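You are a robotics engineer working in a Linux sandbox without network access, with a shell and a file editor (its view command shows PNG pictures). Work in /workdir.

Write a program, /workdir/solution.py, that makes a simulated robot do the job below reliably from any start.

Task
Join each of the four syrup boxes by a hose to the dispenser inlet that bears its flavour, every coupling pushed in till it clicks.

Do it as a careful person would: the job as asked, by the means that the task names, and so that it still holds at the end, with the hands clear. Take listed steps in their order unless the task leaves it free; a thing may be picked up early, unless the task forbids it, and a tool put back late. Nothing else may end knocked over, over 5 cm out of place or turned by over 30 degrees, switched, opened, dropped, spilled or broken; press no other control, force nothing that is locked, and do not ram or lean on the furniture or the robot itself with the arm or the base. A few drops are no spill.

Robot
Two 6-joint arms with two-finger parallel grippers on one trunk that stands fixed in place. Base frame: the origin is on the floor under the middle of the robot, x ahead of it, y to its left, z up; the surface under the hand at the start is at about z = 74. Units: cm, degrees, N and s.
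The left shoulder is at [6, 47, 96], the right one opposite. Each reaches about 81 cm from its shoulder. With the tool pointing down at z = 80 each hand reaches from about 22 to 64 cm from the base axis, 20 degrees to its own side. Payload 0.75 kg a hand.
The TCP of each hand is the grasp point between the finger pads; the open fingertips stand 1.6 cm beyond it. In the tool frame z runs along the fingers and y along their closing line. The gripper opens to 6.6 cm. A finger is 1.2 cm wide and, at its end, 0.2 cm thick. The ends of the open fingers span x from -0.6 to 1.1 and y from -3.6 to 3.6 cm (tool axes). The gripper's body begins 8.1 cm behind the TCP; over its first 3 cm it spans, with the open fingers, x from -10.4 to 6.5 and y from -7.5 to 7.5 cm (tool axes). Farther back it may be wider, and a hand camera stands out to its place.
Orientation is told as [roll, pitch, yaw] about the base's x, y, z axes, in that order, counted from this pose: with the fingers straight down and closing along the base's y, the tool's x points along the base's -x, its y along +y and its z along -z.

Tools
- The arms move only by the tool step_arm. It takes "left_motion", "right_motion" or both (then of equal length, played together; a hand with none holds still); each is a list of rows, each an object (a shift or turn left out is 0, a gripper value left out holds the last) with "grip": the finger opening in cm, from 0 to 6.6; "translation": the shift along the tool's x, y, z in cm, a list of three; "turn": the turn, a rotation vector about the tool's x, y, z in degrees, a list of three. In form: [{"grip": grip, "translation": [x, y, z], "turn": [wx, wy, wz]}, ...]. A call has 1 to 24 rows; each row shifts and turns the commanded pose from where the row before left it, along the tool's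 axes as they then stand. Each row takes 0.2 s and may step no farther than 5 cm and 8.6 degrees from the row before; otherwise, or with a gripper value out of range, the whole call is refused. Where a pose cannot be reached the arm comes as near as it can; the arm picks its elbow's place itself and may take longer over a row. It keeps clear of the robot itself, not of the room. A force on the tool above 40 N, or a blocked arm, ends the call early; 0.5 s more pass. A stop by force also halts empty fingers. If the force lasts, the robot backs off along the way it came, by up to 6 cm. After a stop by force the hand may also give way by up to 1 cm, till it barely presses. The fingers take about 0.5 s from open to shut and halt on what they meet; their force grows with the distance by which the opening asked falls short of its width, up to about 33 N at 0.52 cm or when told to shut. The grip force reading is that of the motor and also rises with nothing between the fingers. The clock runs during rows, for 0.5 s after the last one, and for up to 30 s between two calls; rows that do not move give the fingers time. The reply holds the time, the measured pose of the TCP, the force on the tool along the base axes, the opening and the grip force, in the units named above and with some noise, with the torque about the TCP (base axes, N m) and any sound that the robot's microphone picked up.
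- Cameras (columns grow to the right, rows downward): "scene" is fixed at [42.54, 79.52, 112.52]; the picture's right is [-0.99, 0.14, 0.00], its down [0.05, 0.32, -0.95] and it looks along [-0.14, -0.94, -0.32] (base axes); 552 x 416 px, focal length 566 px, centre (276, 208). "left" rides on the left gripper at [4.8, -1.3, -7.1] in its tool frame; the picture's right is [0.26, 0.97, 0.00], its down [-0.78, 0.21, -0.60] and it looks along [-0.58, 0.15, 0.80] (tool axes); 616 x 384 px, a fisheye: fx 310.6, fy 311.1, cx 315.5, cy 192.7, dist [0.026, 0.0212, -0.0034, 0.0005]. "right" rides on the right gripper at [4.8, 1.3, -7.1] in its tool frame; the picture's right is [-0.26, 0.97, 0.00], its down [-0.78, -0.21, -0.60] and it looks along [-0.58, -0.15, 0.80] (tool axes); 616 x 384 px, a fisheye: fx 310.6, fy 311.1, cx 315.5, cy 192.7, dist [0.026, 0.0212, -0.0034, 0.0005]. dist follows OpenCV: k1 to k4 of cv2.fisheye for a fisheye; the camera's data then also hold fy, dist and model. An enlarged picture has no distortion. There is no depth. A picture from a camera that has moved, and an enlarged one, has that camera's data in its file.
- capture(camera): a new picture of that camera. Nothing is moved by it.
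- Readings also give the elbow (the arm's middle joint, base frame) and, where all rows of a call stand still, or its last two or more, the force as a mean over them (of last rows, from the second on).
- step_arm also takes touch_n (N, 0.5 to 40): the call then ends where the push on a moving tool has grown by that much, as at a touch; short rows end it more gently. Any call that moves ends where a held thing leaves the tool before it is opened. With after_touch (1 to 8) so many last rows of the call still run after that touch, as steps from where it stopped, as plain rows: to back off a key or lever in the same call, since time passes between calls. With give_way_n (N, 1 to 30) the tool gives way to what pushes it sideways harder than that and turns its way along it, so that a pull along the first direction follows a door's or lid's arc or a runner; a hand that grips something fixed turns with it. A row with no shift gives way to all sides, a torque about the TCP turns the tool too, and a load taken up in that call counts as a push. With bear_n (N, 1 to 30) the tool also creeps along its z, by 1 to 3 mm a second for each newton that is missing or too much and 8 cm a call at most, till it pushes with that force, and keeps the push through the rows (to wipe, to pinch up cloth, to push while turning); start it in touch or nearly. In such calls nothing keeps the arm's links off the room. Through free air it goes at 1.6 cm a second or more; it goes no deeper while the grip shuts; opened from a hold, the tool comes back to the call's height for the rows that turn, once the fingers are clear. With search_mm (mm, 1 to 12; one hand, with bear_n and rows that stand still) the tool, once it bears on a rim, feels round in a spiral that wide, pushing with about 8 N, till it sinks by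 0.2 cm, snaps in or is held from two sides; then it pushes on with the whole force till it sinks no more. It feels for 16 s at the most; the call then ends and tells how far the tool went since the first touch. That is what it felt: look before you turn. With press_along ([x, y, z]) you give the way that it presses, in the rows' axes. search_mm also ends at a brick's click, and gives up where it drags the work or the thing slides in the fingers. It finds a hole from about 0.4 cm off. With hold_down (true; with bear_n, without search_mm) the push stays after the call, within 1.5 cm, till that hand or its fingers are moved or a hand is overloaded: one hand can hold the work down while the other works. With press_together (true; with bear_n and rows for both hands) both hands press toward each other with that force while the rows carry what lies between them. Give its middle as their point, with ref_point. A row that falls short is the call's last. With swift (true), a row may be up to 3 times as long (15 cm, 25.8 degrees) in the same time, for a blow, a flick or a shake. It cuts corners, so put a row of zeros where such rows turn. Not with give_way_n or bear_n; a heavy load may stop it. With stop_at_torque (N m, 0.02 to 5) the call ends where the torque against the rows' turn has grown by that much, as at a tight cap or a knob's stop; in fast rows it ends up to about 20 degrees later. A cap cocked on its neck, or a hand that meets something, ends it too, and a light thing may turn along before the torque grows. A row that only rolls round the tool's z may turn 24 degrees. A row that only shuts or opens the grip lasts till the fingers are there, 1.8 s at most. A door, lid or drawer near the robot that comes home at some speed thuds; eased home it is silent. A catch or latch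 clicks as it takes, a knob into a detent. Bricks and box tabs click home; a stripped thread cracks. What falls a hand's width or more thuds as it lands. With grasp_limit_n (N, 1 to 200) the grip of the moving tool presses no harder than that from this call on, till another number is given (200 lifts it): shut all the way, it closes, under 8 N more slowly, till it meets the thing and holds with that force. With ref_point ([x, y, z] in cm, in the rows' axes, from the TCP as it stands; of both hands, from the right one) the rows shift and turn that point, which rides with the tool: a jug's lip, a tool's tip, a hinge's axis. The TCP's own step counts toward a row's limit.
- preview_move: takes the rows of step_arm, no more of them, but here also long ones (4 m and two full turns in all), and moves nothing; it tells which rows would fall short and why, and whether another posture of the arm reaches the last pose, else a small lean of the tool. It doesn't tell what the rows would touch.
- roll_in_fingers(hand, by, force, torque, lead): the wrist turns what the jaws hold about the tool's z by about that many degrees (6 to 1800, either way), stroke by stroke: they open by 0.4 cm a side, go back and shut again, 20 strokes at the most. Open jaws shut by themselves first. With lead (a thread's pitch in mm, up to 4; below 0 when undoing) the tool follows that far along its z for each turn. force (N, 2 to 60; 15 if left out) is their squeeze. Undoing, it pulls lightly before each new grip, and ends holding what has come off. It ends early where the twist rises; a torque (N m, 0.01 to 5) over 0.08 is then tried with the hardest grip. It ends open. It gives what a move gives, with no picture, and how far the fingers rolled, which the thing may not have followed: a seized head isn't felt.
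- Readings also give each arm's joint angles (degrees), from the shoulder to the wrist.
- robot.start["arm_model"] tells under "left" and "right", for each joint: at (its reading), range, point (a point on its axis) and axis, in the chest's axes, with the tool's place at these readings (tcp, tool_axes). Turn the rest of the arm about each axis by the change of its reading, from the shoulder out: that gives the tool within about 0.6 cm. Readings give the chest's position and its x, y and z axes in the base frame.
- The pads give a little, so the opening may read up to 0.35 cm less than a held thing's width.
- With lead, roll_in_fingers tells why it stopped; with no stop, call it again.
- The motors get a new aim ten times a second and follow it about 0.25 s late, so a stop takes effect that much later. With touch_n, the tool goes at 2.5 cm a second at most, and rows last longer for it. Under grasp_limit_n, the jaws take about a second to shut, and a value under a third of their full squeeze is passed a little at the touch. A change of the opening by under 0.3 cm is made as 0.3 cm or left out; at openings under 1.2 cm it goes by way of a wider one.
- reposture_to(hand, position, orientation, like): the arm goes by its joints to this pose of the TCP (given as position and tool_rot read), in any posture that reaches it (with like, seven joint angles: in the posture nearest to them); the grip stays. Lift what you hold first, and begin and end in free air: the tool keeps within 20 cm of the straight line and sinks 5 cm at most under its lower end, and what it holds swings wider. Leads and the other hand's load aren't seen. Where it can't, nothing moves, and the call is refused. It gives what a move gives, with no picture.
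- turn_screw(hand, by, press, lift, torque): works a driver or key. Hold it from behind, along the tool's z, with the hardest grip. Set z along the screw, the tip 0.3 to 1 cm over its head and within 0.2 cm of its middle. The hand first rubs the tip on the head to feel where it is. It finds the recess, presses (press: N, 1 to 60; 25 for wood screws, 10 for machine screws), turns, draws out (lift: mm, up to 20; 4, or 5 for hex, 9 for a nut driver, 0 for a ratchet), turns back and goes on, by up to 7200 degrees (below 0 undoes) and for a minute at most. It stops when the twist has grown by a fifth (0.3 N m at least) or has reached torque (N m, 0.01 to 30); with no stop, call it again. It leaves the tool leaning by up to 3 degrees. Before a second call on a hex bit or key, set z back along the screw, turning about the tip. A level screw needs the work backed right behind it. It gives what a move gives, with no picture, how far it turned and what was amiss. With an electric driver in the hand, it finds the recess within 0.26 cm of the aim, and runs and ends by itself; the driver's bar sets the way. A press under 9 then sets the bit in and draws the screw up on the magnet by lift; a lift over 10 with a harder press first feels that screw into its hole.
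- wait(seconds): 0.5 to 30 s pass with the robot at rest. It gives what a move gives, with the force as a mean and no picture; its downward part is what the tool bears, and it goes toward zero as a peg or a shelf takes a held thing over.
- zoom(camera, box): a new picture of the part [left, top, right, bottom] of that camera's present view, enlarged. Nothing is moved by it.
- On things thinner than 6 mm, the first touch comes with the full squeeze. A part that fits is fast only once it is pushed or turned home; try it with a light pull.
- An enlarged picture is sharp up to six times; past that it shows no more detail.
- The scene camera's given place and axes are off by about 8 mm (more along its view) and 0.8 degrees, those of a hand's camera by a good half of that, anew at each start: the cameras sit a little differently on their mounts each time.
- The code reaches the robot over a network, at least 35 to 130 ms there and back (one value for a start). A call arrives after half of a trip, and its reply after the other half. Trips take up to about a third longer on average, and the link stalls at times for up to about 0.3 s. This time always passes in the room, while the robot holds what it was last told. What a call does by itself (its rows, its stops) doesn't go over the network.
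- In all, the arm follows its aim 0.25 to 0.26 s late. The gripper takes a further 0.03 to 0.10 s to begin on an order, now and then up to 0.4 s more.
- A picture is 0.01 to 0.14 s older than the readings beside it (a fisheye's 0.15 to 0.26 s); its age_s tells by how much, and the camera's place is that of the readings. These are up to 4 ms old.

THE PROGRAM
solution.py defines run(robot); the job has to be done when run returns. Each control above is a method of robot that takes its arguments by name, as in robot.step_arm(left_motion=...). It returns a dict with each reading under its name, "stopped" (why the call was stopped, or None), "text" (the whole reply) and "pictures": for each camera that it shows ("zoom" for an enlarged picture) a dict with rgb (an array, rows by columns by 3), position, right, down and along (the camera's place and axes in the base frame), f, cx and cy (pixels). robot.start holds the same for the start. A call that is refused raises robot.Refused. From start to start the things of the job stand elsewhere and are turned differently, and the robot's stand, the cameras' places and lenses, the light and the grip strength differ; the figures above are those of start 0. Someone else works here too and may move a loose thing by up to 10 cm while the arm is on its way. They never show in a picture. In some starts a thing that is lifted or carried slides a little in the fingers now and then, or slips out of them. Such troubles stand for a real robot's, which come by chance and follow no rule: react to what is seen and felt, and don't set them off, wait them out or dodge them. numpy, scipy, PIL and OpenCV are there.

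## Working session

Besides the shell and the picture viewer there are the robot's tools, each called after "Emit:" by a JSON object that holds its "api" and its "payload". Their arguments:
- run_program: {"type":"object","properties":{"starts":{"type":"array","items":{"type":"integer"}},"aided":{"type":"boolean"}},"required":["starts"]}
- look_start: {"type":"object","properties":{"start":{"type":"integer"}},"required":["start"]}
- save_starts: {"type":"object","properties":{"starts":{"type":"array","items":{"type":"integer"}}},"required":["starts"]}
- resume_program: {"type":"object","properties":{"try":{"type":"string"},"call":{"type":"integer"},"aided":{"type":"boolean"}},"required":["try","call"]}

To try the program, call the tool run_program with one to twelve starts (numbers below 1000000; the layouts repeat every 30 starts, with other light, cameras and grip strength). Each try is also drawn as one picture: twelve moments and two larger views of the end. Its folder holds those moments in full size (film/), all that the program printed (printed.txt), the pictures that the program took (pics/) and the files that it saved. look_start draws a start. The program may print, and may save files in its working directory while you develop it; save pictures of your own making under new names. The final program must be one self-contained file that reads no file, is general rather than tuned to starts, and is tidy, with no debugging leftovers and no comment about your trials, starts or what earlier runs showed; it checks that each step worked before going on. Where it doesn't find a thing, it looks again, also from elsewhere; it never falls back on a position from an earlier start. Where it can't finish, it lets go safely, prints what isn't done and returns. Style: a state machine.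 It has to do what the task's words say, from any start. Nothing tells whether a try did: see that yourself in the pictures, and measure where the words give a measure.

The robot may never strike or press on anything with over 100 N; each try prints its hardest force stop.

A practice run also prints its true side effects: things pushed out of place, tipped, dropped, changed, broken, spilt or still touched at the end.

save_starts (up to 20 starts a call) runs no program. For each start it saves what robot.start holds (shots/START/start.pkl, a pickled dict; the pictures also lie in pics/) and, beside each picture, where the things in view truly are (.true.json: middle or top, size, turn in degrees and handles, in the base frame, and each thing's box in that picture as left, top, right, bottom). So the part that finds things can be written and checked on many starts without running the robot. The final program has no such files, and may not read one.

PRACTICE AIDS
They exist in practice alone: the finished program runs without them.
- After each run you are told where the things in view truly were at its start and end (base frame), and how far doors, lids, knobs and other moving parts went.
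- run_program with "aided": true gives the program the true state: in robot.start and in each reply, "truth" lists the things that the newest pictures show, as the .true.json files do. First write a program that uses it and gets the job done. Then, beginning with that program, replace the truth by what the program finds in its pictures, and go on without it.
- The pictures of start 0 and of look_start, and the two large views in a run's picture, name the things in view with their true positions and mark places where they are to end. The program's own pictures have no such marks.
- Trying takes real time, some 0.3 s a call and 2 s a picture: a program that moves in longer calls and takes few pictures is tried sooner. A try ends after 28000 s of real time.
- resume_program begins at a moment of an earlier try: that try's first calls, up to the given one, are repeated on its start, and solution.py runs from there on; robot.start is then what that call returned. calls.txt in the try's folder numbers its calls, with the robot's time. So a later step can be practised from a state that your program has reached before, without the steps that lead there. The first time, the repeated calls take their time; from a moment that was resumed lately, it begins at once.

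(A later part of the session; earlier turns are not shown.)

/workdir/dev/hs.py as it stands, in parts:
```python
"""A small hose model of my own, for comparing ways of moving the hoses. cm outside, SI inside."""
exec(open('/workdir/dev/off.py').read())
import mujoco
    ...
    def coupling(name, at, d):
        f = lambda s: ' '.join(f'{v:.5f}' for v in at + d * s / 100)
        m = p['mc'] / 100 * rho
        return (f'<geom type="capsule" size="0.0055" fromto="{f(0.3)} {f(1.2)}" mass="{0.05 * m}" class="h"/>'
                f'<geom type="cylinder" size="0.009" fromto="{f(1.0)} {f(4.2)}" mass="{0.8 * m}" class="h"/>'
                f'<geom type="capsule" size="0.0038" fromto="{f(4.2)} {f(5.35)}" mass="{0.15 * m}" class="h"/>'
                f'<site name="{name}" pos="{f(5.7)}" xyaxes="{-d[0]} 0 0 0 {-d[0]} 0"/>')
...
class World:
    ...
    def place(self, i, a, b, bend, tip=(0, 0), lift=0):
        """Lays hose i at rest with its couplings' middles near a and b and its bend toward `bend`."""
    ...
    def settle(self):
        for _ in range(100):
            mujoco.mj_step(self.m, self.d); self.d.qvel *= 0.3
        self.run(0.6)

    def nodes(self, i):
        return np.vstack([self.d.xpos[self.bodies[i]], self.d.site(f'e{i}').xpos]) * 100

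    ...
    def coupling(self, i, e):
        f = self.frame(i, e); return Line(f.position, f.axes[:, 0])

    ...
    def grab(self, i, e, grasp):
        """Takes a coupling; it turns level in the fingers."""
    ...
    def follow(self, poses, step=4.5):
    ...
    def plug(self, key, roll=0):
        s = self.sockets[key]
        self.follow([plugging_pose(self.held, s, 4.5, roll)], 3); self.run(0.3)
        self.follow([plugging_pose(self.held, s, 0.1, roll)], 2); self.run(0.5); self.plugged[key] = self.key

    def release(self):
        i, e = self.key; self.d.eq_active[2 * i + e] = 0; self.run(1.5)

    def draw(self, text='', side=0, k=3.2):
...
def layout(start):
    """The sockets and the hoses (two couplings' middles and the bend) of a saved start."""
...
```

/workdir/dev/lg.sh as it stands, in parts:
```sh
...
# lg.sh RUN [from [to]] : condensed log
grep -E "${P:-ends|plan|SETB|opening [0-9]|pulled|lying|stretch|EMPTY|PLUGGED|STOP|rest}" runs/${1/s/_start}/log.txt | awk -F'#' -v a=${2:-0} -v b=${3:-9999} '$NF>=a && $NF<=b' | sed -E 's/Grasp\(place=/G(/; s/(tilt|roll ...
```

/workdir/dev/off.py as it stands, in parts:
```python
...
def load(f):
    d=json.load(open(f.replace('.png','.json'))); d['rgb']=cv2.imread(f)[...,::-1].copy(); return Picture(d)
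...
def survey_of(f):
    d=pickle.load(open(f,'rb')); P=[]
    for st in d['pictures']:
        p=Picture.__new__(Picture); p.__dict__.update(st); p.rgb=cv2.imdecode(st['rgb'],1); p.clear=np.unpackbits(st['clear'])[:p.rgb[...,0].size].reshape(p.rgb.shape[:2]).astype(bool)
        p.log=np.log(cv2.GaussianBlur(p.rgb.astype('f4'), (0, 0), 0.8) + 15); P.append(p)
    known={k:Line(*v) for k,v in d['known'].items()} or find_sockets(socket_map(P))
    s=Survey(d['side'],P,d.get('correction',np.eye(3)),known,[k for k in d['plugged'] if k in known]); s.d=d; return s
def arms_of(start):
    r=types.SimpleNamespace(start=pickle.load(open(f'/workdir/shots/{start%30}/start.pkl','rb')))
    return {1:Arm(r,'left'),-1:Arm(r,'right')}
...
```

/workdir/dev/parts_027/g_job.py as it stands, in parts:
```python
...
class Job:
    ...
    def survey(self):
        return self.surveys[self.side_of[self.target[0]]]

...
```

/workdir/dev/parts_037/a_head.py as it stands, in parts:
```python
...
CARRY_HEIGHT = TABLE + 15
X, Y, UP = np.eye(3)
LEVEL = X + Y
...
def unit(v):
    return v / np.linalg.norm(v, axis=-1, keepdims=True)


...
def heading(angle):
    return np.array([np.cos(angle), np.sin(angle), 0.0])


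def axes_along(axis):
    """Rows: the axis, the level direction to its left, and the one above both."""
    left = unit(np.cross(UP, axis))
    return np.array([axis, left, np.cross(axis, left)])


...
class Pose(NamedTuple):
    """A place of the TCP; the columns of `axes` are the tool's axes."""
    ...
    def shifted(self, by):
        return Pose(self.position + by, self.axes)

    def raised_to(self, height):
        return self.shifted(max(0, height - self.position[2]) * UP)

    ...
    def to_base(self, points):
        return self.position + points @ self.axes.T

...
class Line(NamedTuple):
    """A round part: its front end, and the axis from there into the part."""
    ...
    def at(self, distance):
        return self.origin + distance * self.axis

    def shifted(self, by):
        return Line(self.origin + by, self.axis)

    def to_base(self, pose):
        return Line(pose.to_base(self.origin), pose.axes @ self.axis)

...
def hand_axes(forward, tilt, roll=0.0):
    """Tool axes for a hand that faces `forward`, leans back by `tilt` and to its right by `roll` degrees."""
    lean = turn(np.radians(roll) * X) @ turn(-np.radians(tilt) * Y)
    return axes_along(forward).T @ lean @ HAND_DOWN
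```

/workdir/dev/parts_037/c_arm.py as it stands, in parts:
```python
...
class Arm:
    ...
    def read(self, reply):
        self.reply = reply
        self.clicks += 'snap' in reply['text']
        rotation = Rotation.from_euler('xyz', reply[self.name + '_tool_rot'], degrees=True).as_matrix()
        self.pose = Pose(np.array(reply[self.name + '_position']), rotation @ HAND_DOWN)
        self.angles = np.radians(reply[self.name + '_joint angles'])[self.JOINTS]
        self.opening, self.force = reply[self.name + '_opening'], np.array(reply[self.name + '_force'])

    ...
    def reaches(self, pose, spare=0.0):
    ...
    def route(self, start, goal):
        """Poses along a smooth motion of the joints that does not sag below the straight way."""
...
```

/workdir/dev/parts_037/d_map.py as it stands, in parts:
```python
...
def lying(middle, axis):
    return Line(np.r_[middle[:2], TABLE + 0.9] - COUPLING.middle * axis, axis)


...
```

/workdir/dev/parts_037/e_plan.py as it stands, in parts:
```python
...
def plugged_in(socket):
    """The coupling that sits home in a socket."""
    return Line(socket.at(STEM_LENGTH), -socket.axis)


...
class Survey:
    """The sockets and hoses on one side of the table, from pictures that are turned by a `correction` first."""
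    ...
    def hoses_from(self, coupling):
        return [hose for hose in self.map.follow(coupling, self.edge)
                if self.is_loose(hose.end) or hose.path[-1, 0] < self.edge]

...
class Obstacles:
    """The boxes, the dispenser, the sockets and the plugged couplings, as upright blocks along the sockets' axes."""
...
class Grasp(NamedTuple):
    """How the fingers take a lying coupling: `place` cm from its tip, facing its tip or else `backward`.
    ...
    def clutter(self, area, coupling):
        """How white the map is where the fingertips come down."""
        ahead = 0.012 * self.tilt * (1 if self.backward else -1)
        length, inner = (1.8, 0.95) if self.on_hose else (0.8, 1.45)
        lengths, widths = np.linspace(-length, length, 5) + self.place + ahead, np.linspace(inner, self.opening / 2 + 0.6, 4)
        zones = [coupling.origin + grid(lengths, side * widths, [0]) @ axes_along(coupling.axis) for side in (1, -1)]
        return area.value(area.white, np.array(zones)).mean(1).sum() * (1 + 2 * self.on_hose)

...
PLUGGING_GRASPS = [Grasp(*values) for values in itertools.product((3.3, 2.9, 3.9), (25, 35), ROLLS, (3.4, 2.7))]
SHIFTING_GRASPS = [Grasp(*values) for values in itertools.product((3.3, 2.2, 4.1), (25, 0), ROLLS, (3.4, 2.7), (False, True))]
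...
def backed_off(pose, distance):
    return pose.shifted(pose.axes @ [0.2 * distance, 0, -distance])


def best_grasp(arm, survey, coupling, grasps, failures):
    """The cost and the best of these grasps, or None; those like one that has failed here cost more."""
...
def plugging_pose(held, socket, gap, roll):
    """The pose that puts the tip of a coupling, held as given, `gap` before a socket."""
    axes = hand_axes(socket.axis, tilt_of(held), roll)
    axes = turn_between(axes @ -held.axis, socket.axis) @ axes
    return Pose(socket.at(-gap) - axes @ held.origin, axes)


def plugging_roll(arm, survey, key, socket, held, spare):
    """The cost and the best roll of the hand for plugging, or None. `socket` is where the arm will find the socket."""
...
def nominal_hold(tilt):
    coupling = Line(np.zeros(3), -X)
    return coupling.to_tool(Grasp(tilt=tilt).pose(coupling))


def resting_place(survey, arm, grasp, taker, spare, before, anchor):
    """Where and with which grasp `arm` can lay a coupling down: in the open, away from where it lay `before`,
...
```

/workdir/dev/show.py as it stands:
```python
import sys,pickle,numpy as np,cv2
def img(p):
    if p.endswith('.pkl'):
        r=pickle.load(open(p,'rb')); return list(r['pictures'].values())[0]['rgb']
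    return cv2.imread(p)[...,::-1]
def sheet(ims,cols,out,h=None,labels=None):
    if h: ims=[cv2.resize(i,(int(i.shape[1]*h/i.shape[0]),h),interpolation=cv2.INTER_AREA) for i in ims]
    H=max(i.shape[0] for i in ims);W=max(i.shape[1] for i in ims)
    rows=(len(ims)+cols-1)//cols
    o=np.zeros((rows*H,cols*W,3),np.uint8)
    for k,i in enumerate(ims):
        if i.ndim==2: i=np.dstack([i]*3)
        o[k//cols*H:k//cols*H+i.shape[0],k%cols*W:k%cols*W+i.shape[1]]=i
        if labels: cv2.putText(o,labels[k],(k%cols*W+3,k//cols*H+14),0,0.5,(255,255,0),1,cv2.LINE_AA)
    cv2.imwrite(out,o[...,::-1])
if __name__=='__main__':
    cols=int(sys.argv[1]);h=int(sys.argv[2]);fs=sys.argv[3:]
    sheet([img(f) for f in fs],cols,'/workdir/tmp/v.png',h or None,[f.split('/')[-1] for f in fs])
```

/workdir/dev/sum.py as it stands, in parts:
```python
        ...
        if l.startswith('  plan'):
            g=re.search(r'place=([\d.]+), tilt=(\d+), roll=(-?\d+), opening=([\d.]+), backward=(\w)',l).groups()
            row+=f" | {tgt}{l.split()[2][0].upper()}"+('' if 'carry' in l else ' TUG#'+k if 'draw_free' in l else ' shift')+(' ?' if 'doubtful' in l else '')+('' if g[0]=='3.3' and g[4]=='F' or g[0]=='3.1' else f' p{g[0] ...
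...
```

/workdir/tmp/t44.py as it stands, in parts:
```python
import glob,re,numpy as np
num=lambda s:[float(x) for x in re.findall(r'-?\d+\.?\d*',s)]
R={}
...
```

View /workdir/tmp/v.png

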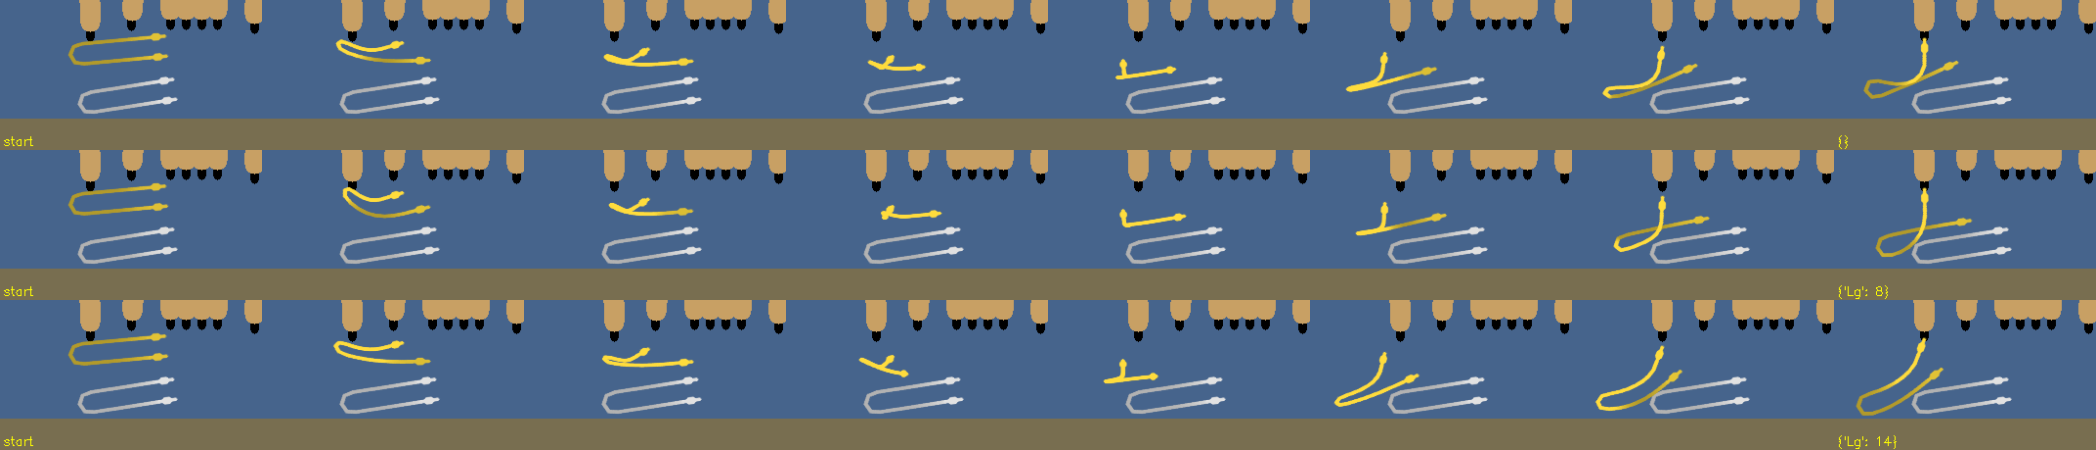

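```bash
cd /workdir && cat >> dev/hs.py <<'E'

def fake_survey(w):
    plugged = {k: plugged_in(w.sockets[k]) for k in w.plugged}
    return types.SimpleNamespace(sockets=w.sockets, plugged=plugged, obstacles=Obstacles(w.sockets, plugged), edge=w.edge, dispenser=np.array([w.xf, w.yd, 78.2]))

def do_lift(w):
    l = w.hand.shifted(2 * UP); w.follow([l, l.shifted(2 * w.held.to_base(w.hand).axis + UP), backed_off(l, 5).raised_to(CARRY_HEIGHT)], 2.5); w.run(0.4)

def do_carry(w, arm, key, roll=None):
    s = w.sockets[key]
    if roll is None: roll = (plugging_roll(arm, fake_survey(w), key, s, w.held, 0) or (0, 0))[1]
    axes = plugging_pose(w.held, s, 0, roll).axes
    for sight in ((-4.5, -7, 20), (-4.5, 7, 20), (-10, -9, 24), (-2, 9, 24)):
        pose = Pose(s.origin - axes @ (arm.camera + np.multiply(sight, [1, -arm.side, 1])), axes).raised_to(CARRY_HEIGHT)
        if arm.reaches(pose): break
    w.follow(arm.route(w.hand, pose), 3.5); w.run(0.6)
    front = plugging_pose(w.held, s, 4.5, roll); w.follow(arm.route(w.hand, front.shifted(front.axes @ [0, -1.2 * arm.side, 0] + 0.7 * UP)), 3)
    w.plug(key, roll)
E
cat > tmp/t52.py <<'E'
exec(open('/workdir/dev/off.py').read())
import re
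note=lambda *a:None
CROSS={(1,-1),(3,1),(3,-1),(4,1),(6,-1),(9,-1),(10,-1),(12,-1),(13,-1),(14,1),(14,-1),(16,1),(16,-1),(19,1),(20,1),(21,-1),(22,-1),(23,-1),(27,1)}
out=[]
for run in sorted(glob.glob('runs/037_*')+glob.glob('runs/029_*')+glob.glob('runs/038_*')):
    st=int(run.split('start')[1]); L=open(run+'/log.txt').read().splitlines()
    for fl,side in (('peach',-1),('lemon',1)):
        if (st,side) in CROSS: continue
        i=next((i for i,l in enumerate(L) if l.startswith(f"  target ('{fl}', 'box')")),None)
        j=next((i for i,l in enumerate(L) if l.startswith(f"PLUGGED ('{fl}', 'box')")),None)
        if i is None or j is None or any('SETBACK' in l for l in L[i:j]) or sum(' plan ' in l for l in L[i:j])!=1: continue
        s0=[l for l in L[:i] if l.startswith('  survey')][-1].split()[1]
        s1=[l.split()[1] for l in L[j:] if l.startswith('  survey')]
        s1=next((s for s in s1 if pickle.load(open(f'{run}/{s}.pkl','rb'))['side']==side),None)
        if s1 is None: continue
        d0=pickle.load(open(f'{run}/{s0}.pkl','rb')); sv=survey_of(f'{run}/{s1}.pkl'); d1=sv.d
        pl=sv.plugged[fl,'box']; h1=min(d1['truth'],key=lambda h:min([np.linalg.norm(c-pl.at(2.85)) for c in h]+[99]))
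        if len(h1)<2: continue
        h1.sort(key=lambda c:-c[2]); hs=[h for h in sv.hoses_from(pl) if np.linalg.norm((h.end.at(2.85)-h1[1])[:2])<4]
        if not hs: continue
        plan=[l for l in L[i:j] if ' plan ' in l][0]; v=[float(x) for x in re.findall(r'-?\d+\.?\d*',plan.split('L(')[1].split(')')[0])]
        c=np.array(v[:3])+2.85*np.array(v[3:6]); roll=float(re.findall(r'-?\d+\.\d+',[l for l in L[i:j] if '  roll' in l][0].replace('np.float64',''))[1])
        g=re.search(r'place=([\d.]+), tilt=(\d+), roll=(-?\d+)',plan).groups()
        off=h1[1]-hs[0].end.at(2.85)
        sc=[eval('[[['+l.split('[[[')[1].split(' #')[0]) for l in L[i:j] if l.startswith('  scene')]
        out.append(dict(run=run,st=st,side=side,key=(fl,'box'),c=c,roll=roll,g=[float(x) for x in g],plug=h1[0],axis=sv.sockets[fl,'box'].axis,F=h1[1],path=hs[0].path+off*LEVEL,eye=sv.map.eye+off*LEVEL,scenes=sc,t0=d0['truth']))
        print(run,fl,c,roll,g,h1,len(sc))
pickle.dump(out,open('tmp/cal.pkl','wb'))
E
python3 tmp/t52.py
```

```text
runs/029_start0 peach [ 39.99 -16.03  74.9 ] 0.0 ('3.3', '25', '0') [array([ 54.1, -38.7,  78.2]), array([ 37.4, -19.3,  74.9])] 0
runs/029_start0 lemon [39.05  6.29 74.9 ] -0.0 ('3.3', '25', '0') [array([53.7, 29.2, 78.2]), array([32.8,  8. , 74.9])] 0
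runs/029_start1 lemon [33.29 -2.28 74.9 ] -0.0 ('3.3', '25', '0') [array([49.2, 24.2, 78.2]), array([30.4,  0.9, 74.9])] 0
runs/029_start11 peach [38.   -6.37 74.9 ] 0.0 ('3.3', '25', '0') [array([ 53.4, -28.8,  78.2]), array([29.7, -8.1, 74.9])] 0
runs/029_start2 lemon [44.1   8.89 74.9 ] -0.0 ('3.3', '25', '10') [array([48.8, 29.4, 78.1]), array([38.9, 13.6, 74.9])] 0
runs/029_start4 peach [33.68  0.24 74.9 ] 0.0 ('3.3', '25', '0') [array([ 49.4, -24.1,  78.2]), array([26.5,  1.4, 74.9])] 0
runs/029_start5 peach [ 33.27 -14.09  74.9 ] -5.0 ('3.3', '25', '0') [array([ 48.1, -33.7,  78.2]), array([ 29.9, -13.4,  74.9])] 0
runs/029_start6 lemon [32.47 10.29 74.9 ] -0.0 ('3.3', '25', '-10') [array([49. , 27.9, 78.2]), array([32. ,  7.1, 74.9])] 0
runs/029_start7 lemon [36.41 13.71 74.9 ] 7.5 ('3.3', '25', '-10') [array([47.6, 33.5, 78.2]), array([35.2, 16.2, 74.9])] 0
runs/029_start8 peach [ 35.19 -20.55  74.9 ] -10.0 ('3.3', '25', '0') [array([ 46.5, -38.5,  78.2]), array([ 30. , -13.6,  74.9])] 0
runs/029_start8 lemon [33.71  2.79 74.9 ] -0.0 ('3.3', '25', '0') [array([47.9, 28.9, 78.2]), array([33.5,  5.2, 74.9])] 0
runs/029_start9 lemon [34.97  9.12 74.9 ] 2.5 ('3.3', '25', '0') [array([49.8, 33.5, 78.2]), array([36.4, 13.7, 74.9])] 0
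runs/037_start10 lemon [41.25  4.03 74.9 ] -0.0 ('3.3', '25', '10') [array([42.6, 23.6, 78.2]), array([35.2, 13.4, 74.9])] 0
runs/037_start20 peach [ 35.75 -10.78  74.9 ] 0.0 ('3.3', '25', '0') [array([ 48.7, -28.2,  78.2]), array([25.3, -2.1, 74.9])] 0
runs/037_start21 lemon [26.74  4.41 74.9 ] -0.0 ('3.3', '25', '0') [array([49.9, 28.5, 78.2]), array([34.8, 13.6, 74.9])] 0
runs/037_start22 lemon [38.99 14.76 74.9 ] -0.0 ('3.3', '25', '0') [array([54.3, 33.2, 78.2]), array([36. , 11.6, 74.9])] 0
runs/037_start27 peach [34.87 -2.75 74.9 ] 0.0 ('3.3', '25', '0') [array([ 49.9, -23.6,  78.2]), array([35.1, -5.8, 74.9])] 0
runs/037_start4 peach [27.64  1.46 74.9 ] 0.0 ('3.3', '25', '0') [array([ 49.5, -24.2,  78.2]), array([ 35. , -10.5,  74.9])] 0
runs/037_start9 lemon [35.02  9.21 74.9 ] 2.5 ('3.3', '25', '0') [array([50. , 33.5, 78.2]), array([36.2, 13.4, 74.9])] 0
runs/038_start12 lemon [51.49 11.13 74.9 ] -0.0 ('3.3', '25', '18') [array([50.9, 33.1, 78.1]), array([43.7, 22.8, 74.9])] 7
runs/038_start20 peach [47.55 -6.5  74.9 ] 0.0 ('3.3', '25', '-18') [array([ 48.6, -28.2,  78.2]), array([ 46.7, -18.6,  74.9])] 7
runs/038_start23 lemon [52.24 19.01 74.9 ] 5.0 ('3.3', '25', '18') [array([54.7, 38.3, 78.3]), array([42.8, 28.6, 75. ])] 7
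runs/038_start4 peach [45.36 -5.58 74.9 ] 0.0 ('3.3', '25', '0') [array([ 49.5, -24.1,  78.2]), array([ 43.6, -17. ,  74.9])] 7
```

```bash
cd /workdir && cat > tmp/t53.py <<'E'
exec(open('/workdir/dev/hs.py').read())
from multiprocessing import Pool
note=lambda *a:None
C=pickle.load(open('tmp/cal.pkl','rb')); LAY={c['st']:(layout(c['st']),arms_of(c['st'])) for c in C}
def one(c,par,draw=False):
    (S,H),arms=LAY[c['st']]; S=dict(S); side=c['side']; arm=arms[side]; key=c['key']
    S[key]=Line(np.r_[c['plug'][:2],78.2]+1.37*c['axis'],c['axis'])
    h=min(H[side],key=lambda h:min(np.linalg.norm((k-c['c'])[:2]) for k in h[:2]))
    w=World(S,1,par); w.place(0,*h); w.run(0.2); e=min((0,1),key=lambda e:np.linalg.norm((w.coupling(0,e).at(2.85)-c['c'])[:2]))
    cp=w.coupling(0,e); w.grab(0,e,Grasp(*c['g'])); do_lift(w); errs=[]
    if c['scenes']:
        start=w.hand; a0=np.arctan2(-cp.axis[1],-cp.axis[0]); top=np.array([w.xf-12,w.yd+30*side,130]); box=S[key].origin
        P=[Pose(start.position+s*(top-start.position),hand_axes(heading(a0*(1-.5*s)),25+45*s)) for s in (.33,.66,1)]
        P+=[Pose(np.array([box[0]-10,box[1]+5*side,130]),hand_axes(X,70)),Pose(np.array([box[0]-8,box[1]+5*side,110]),hand_axes(X,50)),Pose(np.array([box[0]-6,box[1],93]),hand_axes(X,30))]
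        for p,sc in zip(P,[c['scenes'][i] for i in (0,1,2,4,5,6)]):
            hh=sorted(next(h for h in sc if max(k[2] for k in h)>85),key=lambda k:k[2]) if any(max(k[2] for k in h)>85 for h in sc if h) else None
            if hh and len(hh)==2: p=p.shifted(np.array(hh[1])-w.held.to_base(p).at(2.85))
            w.follow(arm.route(w.hand,p),2.5); w.run(0.7)
            if hh and len(hh)==2: errs.append(np.linalg.norm(w.coupling(0,1-e).at(2.85)-hh[0]))
    do_carry(w,arm,key,c['roll']); w.run(1)
    P=w.nodes(0); P=c['eye']+(P-c['eye'])*((c['eye'][2]-74.7)/(c['eye'][2]-P[:,2]))[:,None]
    Q=np.array([np.interp(np.arange(0,N+.01,.2),np.arange(N+1),k) for k in P.T]).T
    res=np.linalg.norm(w.coupling(0,1-e).at(2.85)-c['F']),cdist(c['path'][:,:2],Q[:,:2]).min(1).mean(),np.mean(errs) if errs else np.nan
    if draw:
        im=w.draw(f"{c['run'][5:]} {res[0]:.1f}",side); lo,hi=sorted((-22*side,62*side))
        for p in c['path']: cv2.circle(im,(int((w.yd+hi-p[1])*3.2),int((w.xf+8-p[0])*3.2)),1,(255,0,0),-1)
        for p in Q[::3]: cv2.circle(im,(int((w.yd+hi-p[1])*3.2),int((w.xf+8-p[0])*3.2)),1,(0,255,0),-1)
        return im
    return res
def score(par):
    R=np.array([one(c,par) for c in C]); s=f"{par} F {np.minimum(R[:,0],10).mean():.2f} med {np.median(R[:,0]):.2f} path {R[:,1].mean():.2f} hoist {np.nanmean(R[:,2]):.2f}"
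    print(s,flush=True)
if __name__=='__main__':
    if sys.argv[1]=='draw': sheet([one(c,eval(sys.argv[2]),True) for c in C],6,'tmp/v.png',190)
    else:
        with Pool(2) as p: p.map(score,eval(sys.argv[1]),1)
E
export OMP_NUM_THREADS=1 OPENBLAS_NUM_THREADS=1; time python3 tmp/t53.py "[dict(Lg=L,mc=m,mu=u) for L in (11,14,17,21) for m in (10,30,60) for u in (0.5,1.0)]"
```

```text
{'Lg': 11, 'mc': 10, 'mu': 1.0} F 5.74 med 5.66 path 3.41 hoist 5.91
{'Lg': 11, 'mc': 10, 'mu': 0.5} F 5.37 med 4.90 path 2.43 hoist 6.56
{'Lg': 11, 'mc': 30, 'mu': 1.0} F 6.03 med 6.16 path 3.25 hoist 7.97
{'Lg': 11, 'mc': 30, 'mu': 0.5} F 5.76 med 5.94 path 2.62 hoist 6.78
{'Lg': 11, 'mc': 60, 'mu': 1.0} F 6.41 med 6.49 path 3.21 hoist 9.52
{'Lg': 11, 'mc': 60, 'mu': 0.5} F 5.53 med 5.89 path 2.32 hoist 8.30
{'Lg': 14, 'mc': 10, 'mu': 0.5} F 5.24 med 4.40 path 2.03 hoist 7.49
{'Lg': 14, 'mc': 10, 'mu': 1.0} F 6.44 med 6.68 path 3.41 hoist 4.97
{'Lg': 14, 'mc': 30, 'mu': 0.5} F 5.33 med 5.13 path 2.12 hoist 4.84
{'Lg': 14, 'mc': 30, 'mu': 1.0} F 6.81 med 7.11 path 3.72 hoist 4.91
{'Lg': 14, 'mc': 60, 'mu': 1.0} F 6.37 med 6.76 path 2.75 hoist 7.07
{'Lg': 14, 'mc': 60, 'mu': 0.5} F 5.36 med 5.69 path 2.21 hoist 5.74
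{'Lg': 17, 'mc': 10, 'mu': 0.5} F 5.12 med 3.63 path 1.96 hoist 8.88
{'Lg': 17, 'mc': 10, 'mu': 1.0} F 5.60 med 5.24 path 3.05 hoist 7.37
{'Lg': 17, 'mc': 30, 'mu': 0.5} F 4.93 med 4.97 path 1.97 hoist 5.56
{'Lg': 17, 'mc': 30, 'mu': 1.0} F 6.87 med 7.17 path 3.42 hoist 5.67
{'Lg': 17, 'mc': 60, 'mu': 1.0} F 6.41 med 6.66 path 2.99 hoist 4.47
{'Lg': 17, 'mc': 60, 'mu': 0.5} F 5.84 med 6.08 path 2.20 hoist 4.51
{'Lg': 21, 'mc': 10, 'mu': 0.5} F 8.00 med 11.98 path 2.69 hoist 13.80
{'Lg': 21, 'mc': 10, 'mu': 1.0} F 7.72 med 9.24 path 3.57 hoist 13.75
{'Lg': 21, 'mc': 30, 'mu': 1.0} F 5.23 med 4.74 path 2.16 hoist 5.48
{'Lg': 21, 'mc': 30, 'mu': 0.5} F 4.43 med 4.61 path 1.79 hoist 6.48
{'Lg': 21, 'mc': 60, 'mu': 1.0} F 5.94 med 6.48 path 2.63 hoist 5.87
{'Lg': 21, 'mc': 60, 'mu': 0.5} F 5.74 med 5.81 path 2.26 hoist 5.32
real	3m41.796s
user	7m19.546s
sys	0m0.184s
```

```bash
cd /workdir && export OMP_NUM_THREADS=1 OPENBLAS_NUM_THREADS=1; python3 tmp/t53.py draw "dict(Lg=16,mc=30,mu=0.6)"
```

```text
(no output)
```

View /workdir/tmp/v.png

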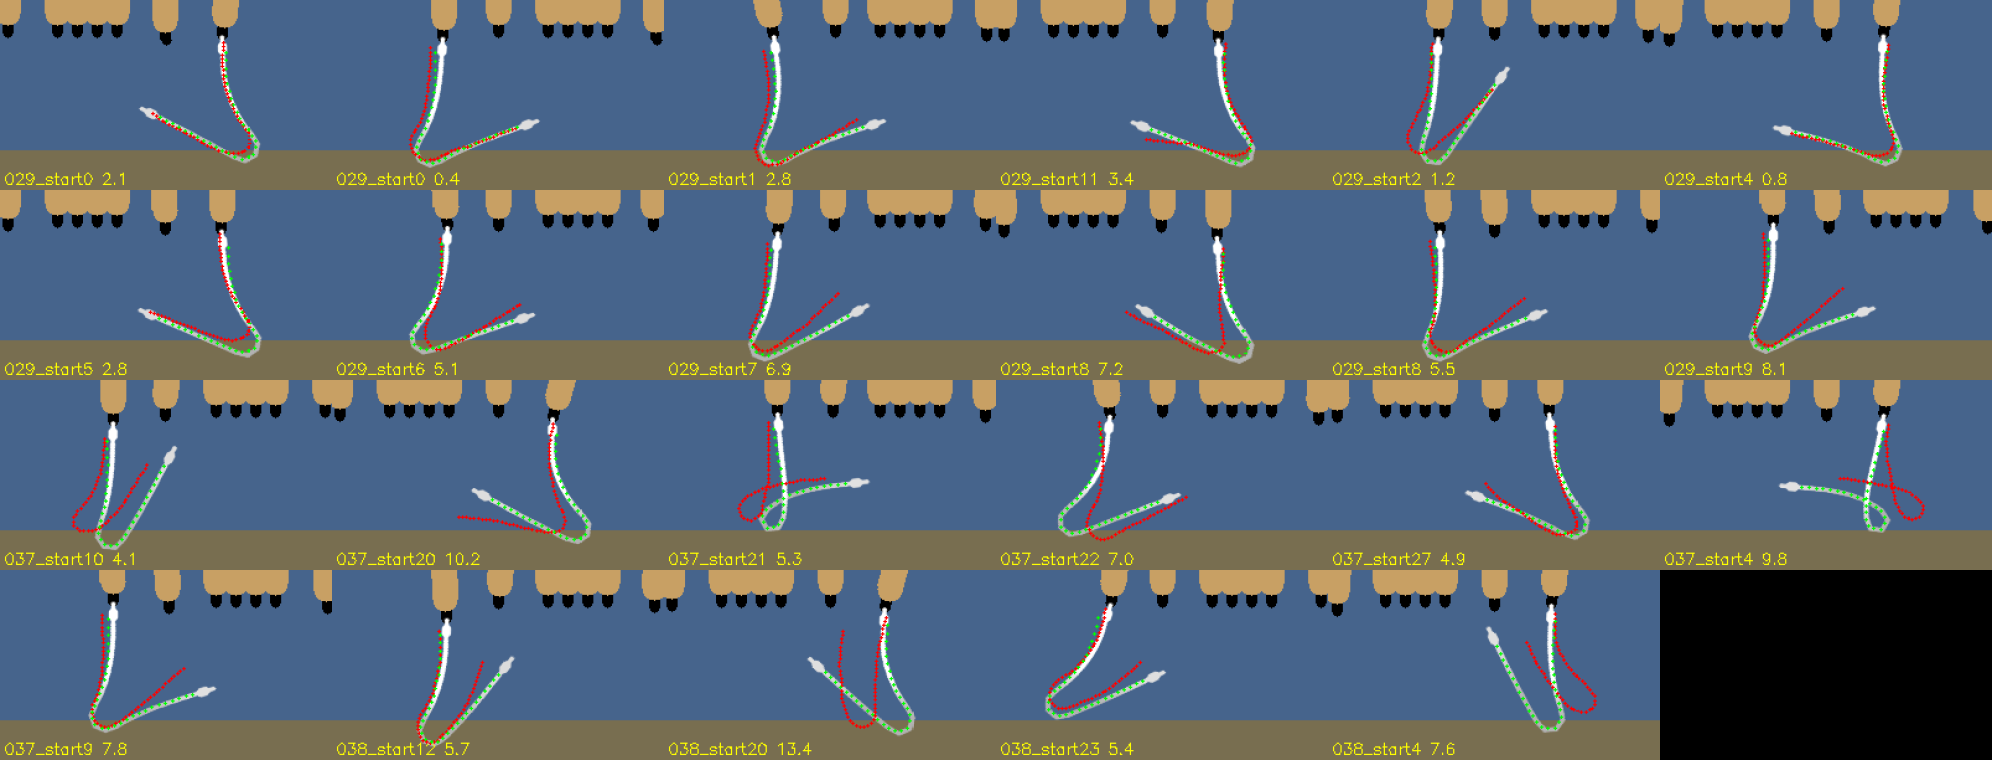

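```bash
cd /workdir && cat > dev/ev.py <<'E'
"""Plays strategies on my hose model."""
exec(open('/workdir/dev/hs.py').read())
from multiprocessing import Pool
from collections import Counter
note = lambda *a: None
LAY = {}
CROSS = {(1,-1),(3,1),(3,-1),(4,1),(6,-1),(9,-1),(10,-1),(12,-1),(13,-1),(14,1),(14,-1),(16,1),(16,-1),(19,1),(20,1),(21,-1),(22,-1),(23,-1),(27,1)}

def dense(P, k=4): return np.array([np.interp(np.arange(0, len(P) - .99, 1 / k), np.arange(len(P)), c) for c in P.T]).T

class TrueMap(HoseMap):
    def __init__(self, w):
        self.low, self.height = np.array([w.xf - 42, w.yd - 62]), 74.7; im = np.zeros((620, 270), 'u1')
        px = lambda p: np.round((np.asarray(p)[..., :2] - self.low) / self.CELL * 8 - 4).astype('i4')
        for i in range(w.count):
            cv2.polylines(im, [px(w.nodes(i))], False, 255, 4, 8, 3)
            for e in (0, 1):
                c = w.coupling(i, e); cv2.line(im, px(c.at(0.3)), px(c.at(5.7)), 255, 4, 8, 3)
                l = axes_along(unit(c.axis * LEVEL + 1e-6))[1] * 0.8
                cv2.fillConvexPoly(im, px(np.array([c.at(1.5) + l, c.at(4.7) + l, c.at(4.7) - l, c.at(1.5) - l])), 255, 8, 3)
        self.white = cv2.GaussianBlur(im.astype('f4') / 255, (0, 0), 0.7)
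        self.room = self.CELL * ndimage.distance_transform_edt(self.white < 0.6).astype('f4')

def true_survey(w, side):
    s = Survey.__new__(Survey); s.__dict__.update(fake_survey(w).__dict__); s.side = side; s.map = TrueMap(w); return s

def state(w, i, e):
    c = w.coupling(i, e); m = c.at(3.1)
    if m[2] < 73.5 or m[0] < w.edge: return 'fell'
    if m[2] > 77.2 or abs(c.axis[2]) > 0.33: return 'tilted'
    body = c.at(np.arange(1.5, 4.8, 0.5)[:, None])
    for j in range(w.count):
        P = dense(w.nodes(j), 6)
        if j == i: P = P[12:] if e == 0 else P[:-12]
        P = np.vstack([P] + [w.coupling(j, f).at(np.arange(0, 5.7, .5)[:, None]) for f in (0, 1) if (j, f) != (i, e)])
        P = P[P[:, 2] > m[2] + 0.4]
        if len(P) and cdist(P[:, :2], body[:, :2]).min() < 0.9: return 'covered'
    return 'open'

def level(c): return lying(c.at(3.1), unit(c.axis * LEVEL + 1e-9))

class Play:
    def __init__(self, st, side, seed, both=False):
        if st not in LAY: LAY[st] = layout(st), arms_of(st), {}
        (S, H), self.arms, self.ways = LAY[st]; rng = self.rng = np.random.default_rng([st, side + 1, seed]); self.side, self.name = side, f'{st}{"L" if side > 0 else "R"}{seed}'
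        self.w = w = World(S, 2, dict(Lg=rng.uniform(13, 19), mc=rng.uniform(15, 40), mu=rng.uniform(0.4, 0.95), muh=rng.uniform(0.6, 1.0)))
        for i, (a, b, bend) in enumerate(H[side]):
            j = rng.normal(0, 0.5, 3) * (seed > 0)
            w.place(i, a + j, b + j, bend + rng.normal(0, 1, 3) * (seed > 0), (rng.uniform(-3, 3), 0), lift=0.2)
        w.settle(); self.events, self.ims, self.arm = [], [], self.arms[side]
        self.outer, self.inner = ('lemon', 'grape') if side > 0 else ('peach', 'mint')
        self.snap('start')
    def snap(self, text): self.ims.append(self.w.draw(f'{self.name} {text}', self.side))
    def end(self, i, front): return int((self.w.coupling(i, 1).origin[0] > self.w.coupling(i, 0).origin[0]) == front)
    def handed(self, i):
        """The end from which the hose curves toward the inlets."""
        d = np.diff(self.w.nodes(i) * LEVEL, axis=0); return int(self.side * np.cross(d[:-1], d[1:])[:, 2].sum() < 0)
    def plugging(self, key):
        if key not in self.ways:
            s = fake_survey(self.w); r = {(a.side, t): plugging_roll(a, s, key, s.sockets[key], nominal_hold(t), 1) for a in self.arms.values() for t in (25, 35)}
            self.ways[key] = {k: v for k, v in r.items() if v}
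        return self.ways[key]
    def plan(self, i, e, key):
        """The best (cost, arm, grasp, direct) or None."""
        s = true_survey(self.w, self.side); c = level(self.w.coupling(i, e)); W = self.plugging(key) if key else {}; least = min([v[0] for v in W.values()] + [99]); plans = []
        for cost, arm, G, direct in [(v[0] - least, self.arms[a], [g for g in PLUGGING_GRASPS if g.tilt == t], True) for (a, t), v in W.items()] + [(8, a, SHIFTING_GRASPS, False) for a in self.arms.values()]:
            if plans and cost > min(p[0] for p in plans): continue
            if np.linalg.norm(c.origin - arm.shoulder) > 80: continue
            f = best_grasp(arm, s, c, G, [])
            if f: plans.append((cost + f[0], arm, f[1], direct, f[1].clutter(s.map, c)))
        self.survey = s
        return min(plans, key=lambda p: p[0], default=None)
    def take(self, i, e, key, tag):
        st = state(self.w, i, e)
        if st == 'fell': self.events.append(tag + ':fell'); self.snap(tag + ' fell'); raise Setback
        p = self.plan(i, e, key)
        bad = st if st != 'open' else 'nograsp' if p is None else 'crowded' if p[4] > 0.3 else None
        if bad: self.events.append(f'{tag}:{bad}'); self.snap(f'{tag} {bad}')
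        if p is None: p = 0, self.arm, Grasp(), False, 0
        self.before = level(self.w.coupling(i, e)); self.w.grab(i, e, p[2]); do_lift(self.w); self.grasp, self.user = p[2], p[1]
        return p[3]
    def lay(self, place, g):
        goal = g.pose(place); above = goal.raised_to(91); w = self.w
        w.follow(self.user.route(w.hand, above) + [goal.shifted(3 * UP), goal.shifted(0.3 * UP)], 3); w.run(0.3); w.release()
    def move(self, i, e, key, tag, carry=None):
        w = self.w
        for n in range(1, 5):
            if self.take(i, e, key, tag + 's' * (n > 1)):
                (carry or self.carry)(key); self.snap(tag)
                if w.pull > 4: self.events.append(tag + ':pull'); w.pull = 0
                return
            W = self.plugging(key); taker = self.arms[min(W, key=W.get)[0]]; anchor = next((self.survey.plugged[k] for k in w.plugged if k[0] == key[0]), None)
            self.events.append(f'shift{n}')
            self.lay(*resting_place(self.survey, self.user, self.grasp, taker, min(2 * n + 1, 8), self.before, anchor)); self.snap(tag + ' shifted')
        self.events.append(tag + ':stuck'); raise Setback
    def carry(self, key): do_carry(self.w, self.user, key)

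def run_one(job):
    name, st, side, seed = job; p = Play(st, side, seed)
    try: globals()[name](p)
    except Setback as e:
        if e.args: p.events.append('x:' + e.args[0][:20])
    if any(':' in e for e in p.events): pickle.dump([cv2.imencode('.jpg', i)[1] for i in p.ims], open(f'/workdir/tmp/ev/{name}_{p.name}.pkl', 'wb'))
    return job, p.name, p.events

def evaluate(names, seeds=(0,), cases=None):
    os.makedirs('/workdir/tmp/ev', exist_ok=True)
    for name in names:
        t = time.time(); jobs = [(name, st, side, s) for st, side in cases or [(st, side) for st in range(30) for side in (1, -1)] for s in seeds]
        with Pool(2) as pool: R = pool.map(run_one, jobs, 2)
        for grp, sel in (('apart', False), ('crossed', True)):
            Q = [r for r in R if (r[0][1:3] in CROSS) == sel]; bad = [r for r in Q if any(':' in e for e in r[2])]
            if Q: print(name, grp, f'{len(bad)}/{len(Q)} troubled', dict(sorted(Counter(e for r in Q for e in r[2]).items())), '\n     ', ' '.join(r[1] + '!' * any('fell' in e or 'stuck' in e or 'pull' in e for e in r[2]) for r in bad)[:420], flush=True)
        print(f'   {time.time() - t:.0f} s', flush=True)

def view(name, cases, cols=7):
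    ims = []
    for c in cases:
        I = [cv2.imdecode(i, 1) for i in pickle.load(open(f'/workdir/tmp/ev/{name}_{c}.pkl', 'rb'))][:cols]; ims += I + [0 * I[0]] * (cols - len(I))
    sheet(ims, cols, '/workdir/tmp/v.png', 153)
E
cat > tmp/s1.py <<'E'
exec(open('/workdir/dev/ev.py').read())
def seq(p,first,flav1,flav2,boxes_first):
    a,b=first,1-first; ea=p.handed(a); p.move(a,ea,(flav1,'box'),'1b')
    if not boxes_first: p.move(a,1-ea,(flav1,'inlet'),'1i')
    eb=p.handed(b); p.move(b,eb,(flav2,'box'),'2b'); p.move(b,1-eb,(flav2,'inlet'),'2i')
    if boxes_first: p.move(a,1-ea,(flav1,'inlet'),'1i')
def rear_outer(p): seq(p,0,p.outer,p.inner,False)
def rear_inner(p): seq(p,0,p.inner,p.outer,False)
def rear_outer_boxes(p): seq(p,0,p.outer,p.inner,True)
def front_outer(p): seq(p,1,p.outer,p.inner,False)
if __name__=='__main__': evaluate(sys.argv[1:])
E
export OMP_NUM_THREADS=1 OPENBLAS_NUM_THREADS=1; timeout 570 python3 tmp/s1.py rear_outer rear_inner
```

```text
rear_outer apart 20/41 troubled {'1b:fell': 1, '1i:pull': 1, '2b:covered': 5, '2b:pull': 6, '2bs:crowded': 3, '2i:covered': 2, '2i:crowded': 4, '2i:stuck': 6, '2is:crowded': 5, '2is:nograsp': 3, 'shift1': 37, 'shift2': 10, 'shift3': 8, 'shift4': 6} 
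      0R0! 2L0! 2R0 4R0 5R0! 7R0! 8L0! 8R0! 11R0! 12L0! 13L0! 15R0 18R0! 19R0! 22L0! 24R0 25R0 27R0! 28L0! 29R0
rear_outer crossed 14/19 troubled {'1b:crowded': 1, '1i:crowded': 2, '2b:covered': 1, '2b:crowded': 3, '2b:pull': 3, '2bs:crowded': 1, '2i:covered': 3, '2i:crowded': 4, '2i:stuck': 4, '2is:covered': 3, '2is:crowded': 1, '2is:nograsp': 6, 'shift1': 14, 'shift2': 6, 'shift3': 4, 'shift4': 4} 
      1R0 3L0 3R0! 4L0! 6R0! 9R0! 10R0 12R0! 13R0 14R0! 20L0 21R0 22R0! 23R0
   241 s
rear_inner apart 17/41 troubled {'1b:fell': 1, '1i:pull': 1, '2b:covered': 1, '2b:pull': 7, '2bs:crowded': 2, '2i:covered': 7, '2i:crowded': 2, '2i:pull': 2, '2i:stuck': 1, '2is:covered': 1, 'shift1': 44, 'shift2': 7, 'shift3': 1, 'shift4': 1} 
      0L0! 0R0! 2L0! 4R0! 6L0! 7R0! 8L0 10L0! 11L0! 13L0 17R0 22L0 26L0 26R0 27R0! 28L0! 29R0!
rear_inner crossed 11/19 troubled {'1b:crowded': 1, '2b:covered': 4, '2b:pull': 5, '2bs:crowded': 2, '2i:crowded': 2, '2i:nograsp': 2, '2i:pull': 2, '2i:stuck': 2, '2is:nograsp': 3, 'shift1': 20, 'shift2': 3, 'shift3': 2, 'shift4': 2} 
      1R0 3L0 4L0! 6R0! 12R0 13R0! 14R0! 16L0! 20L0! 21R0 23R0!
   292 s
```

```bash
cd /workdir && python3 - <<'E'
exec(open('/workdir/dev/ev.py').read())
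view('rear_outer','0R0 2R0 5R0 7R0 8L0 11R0 12L0 15R0'.split())
E
```

```text
(no output)
```

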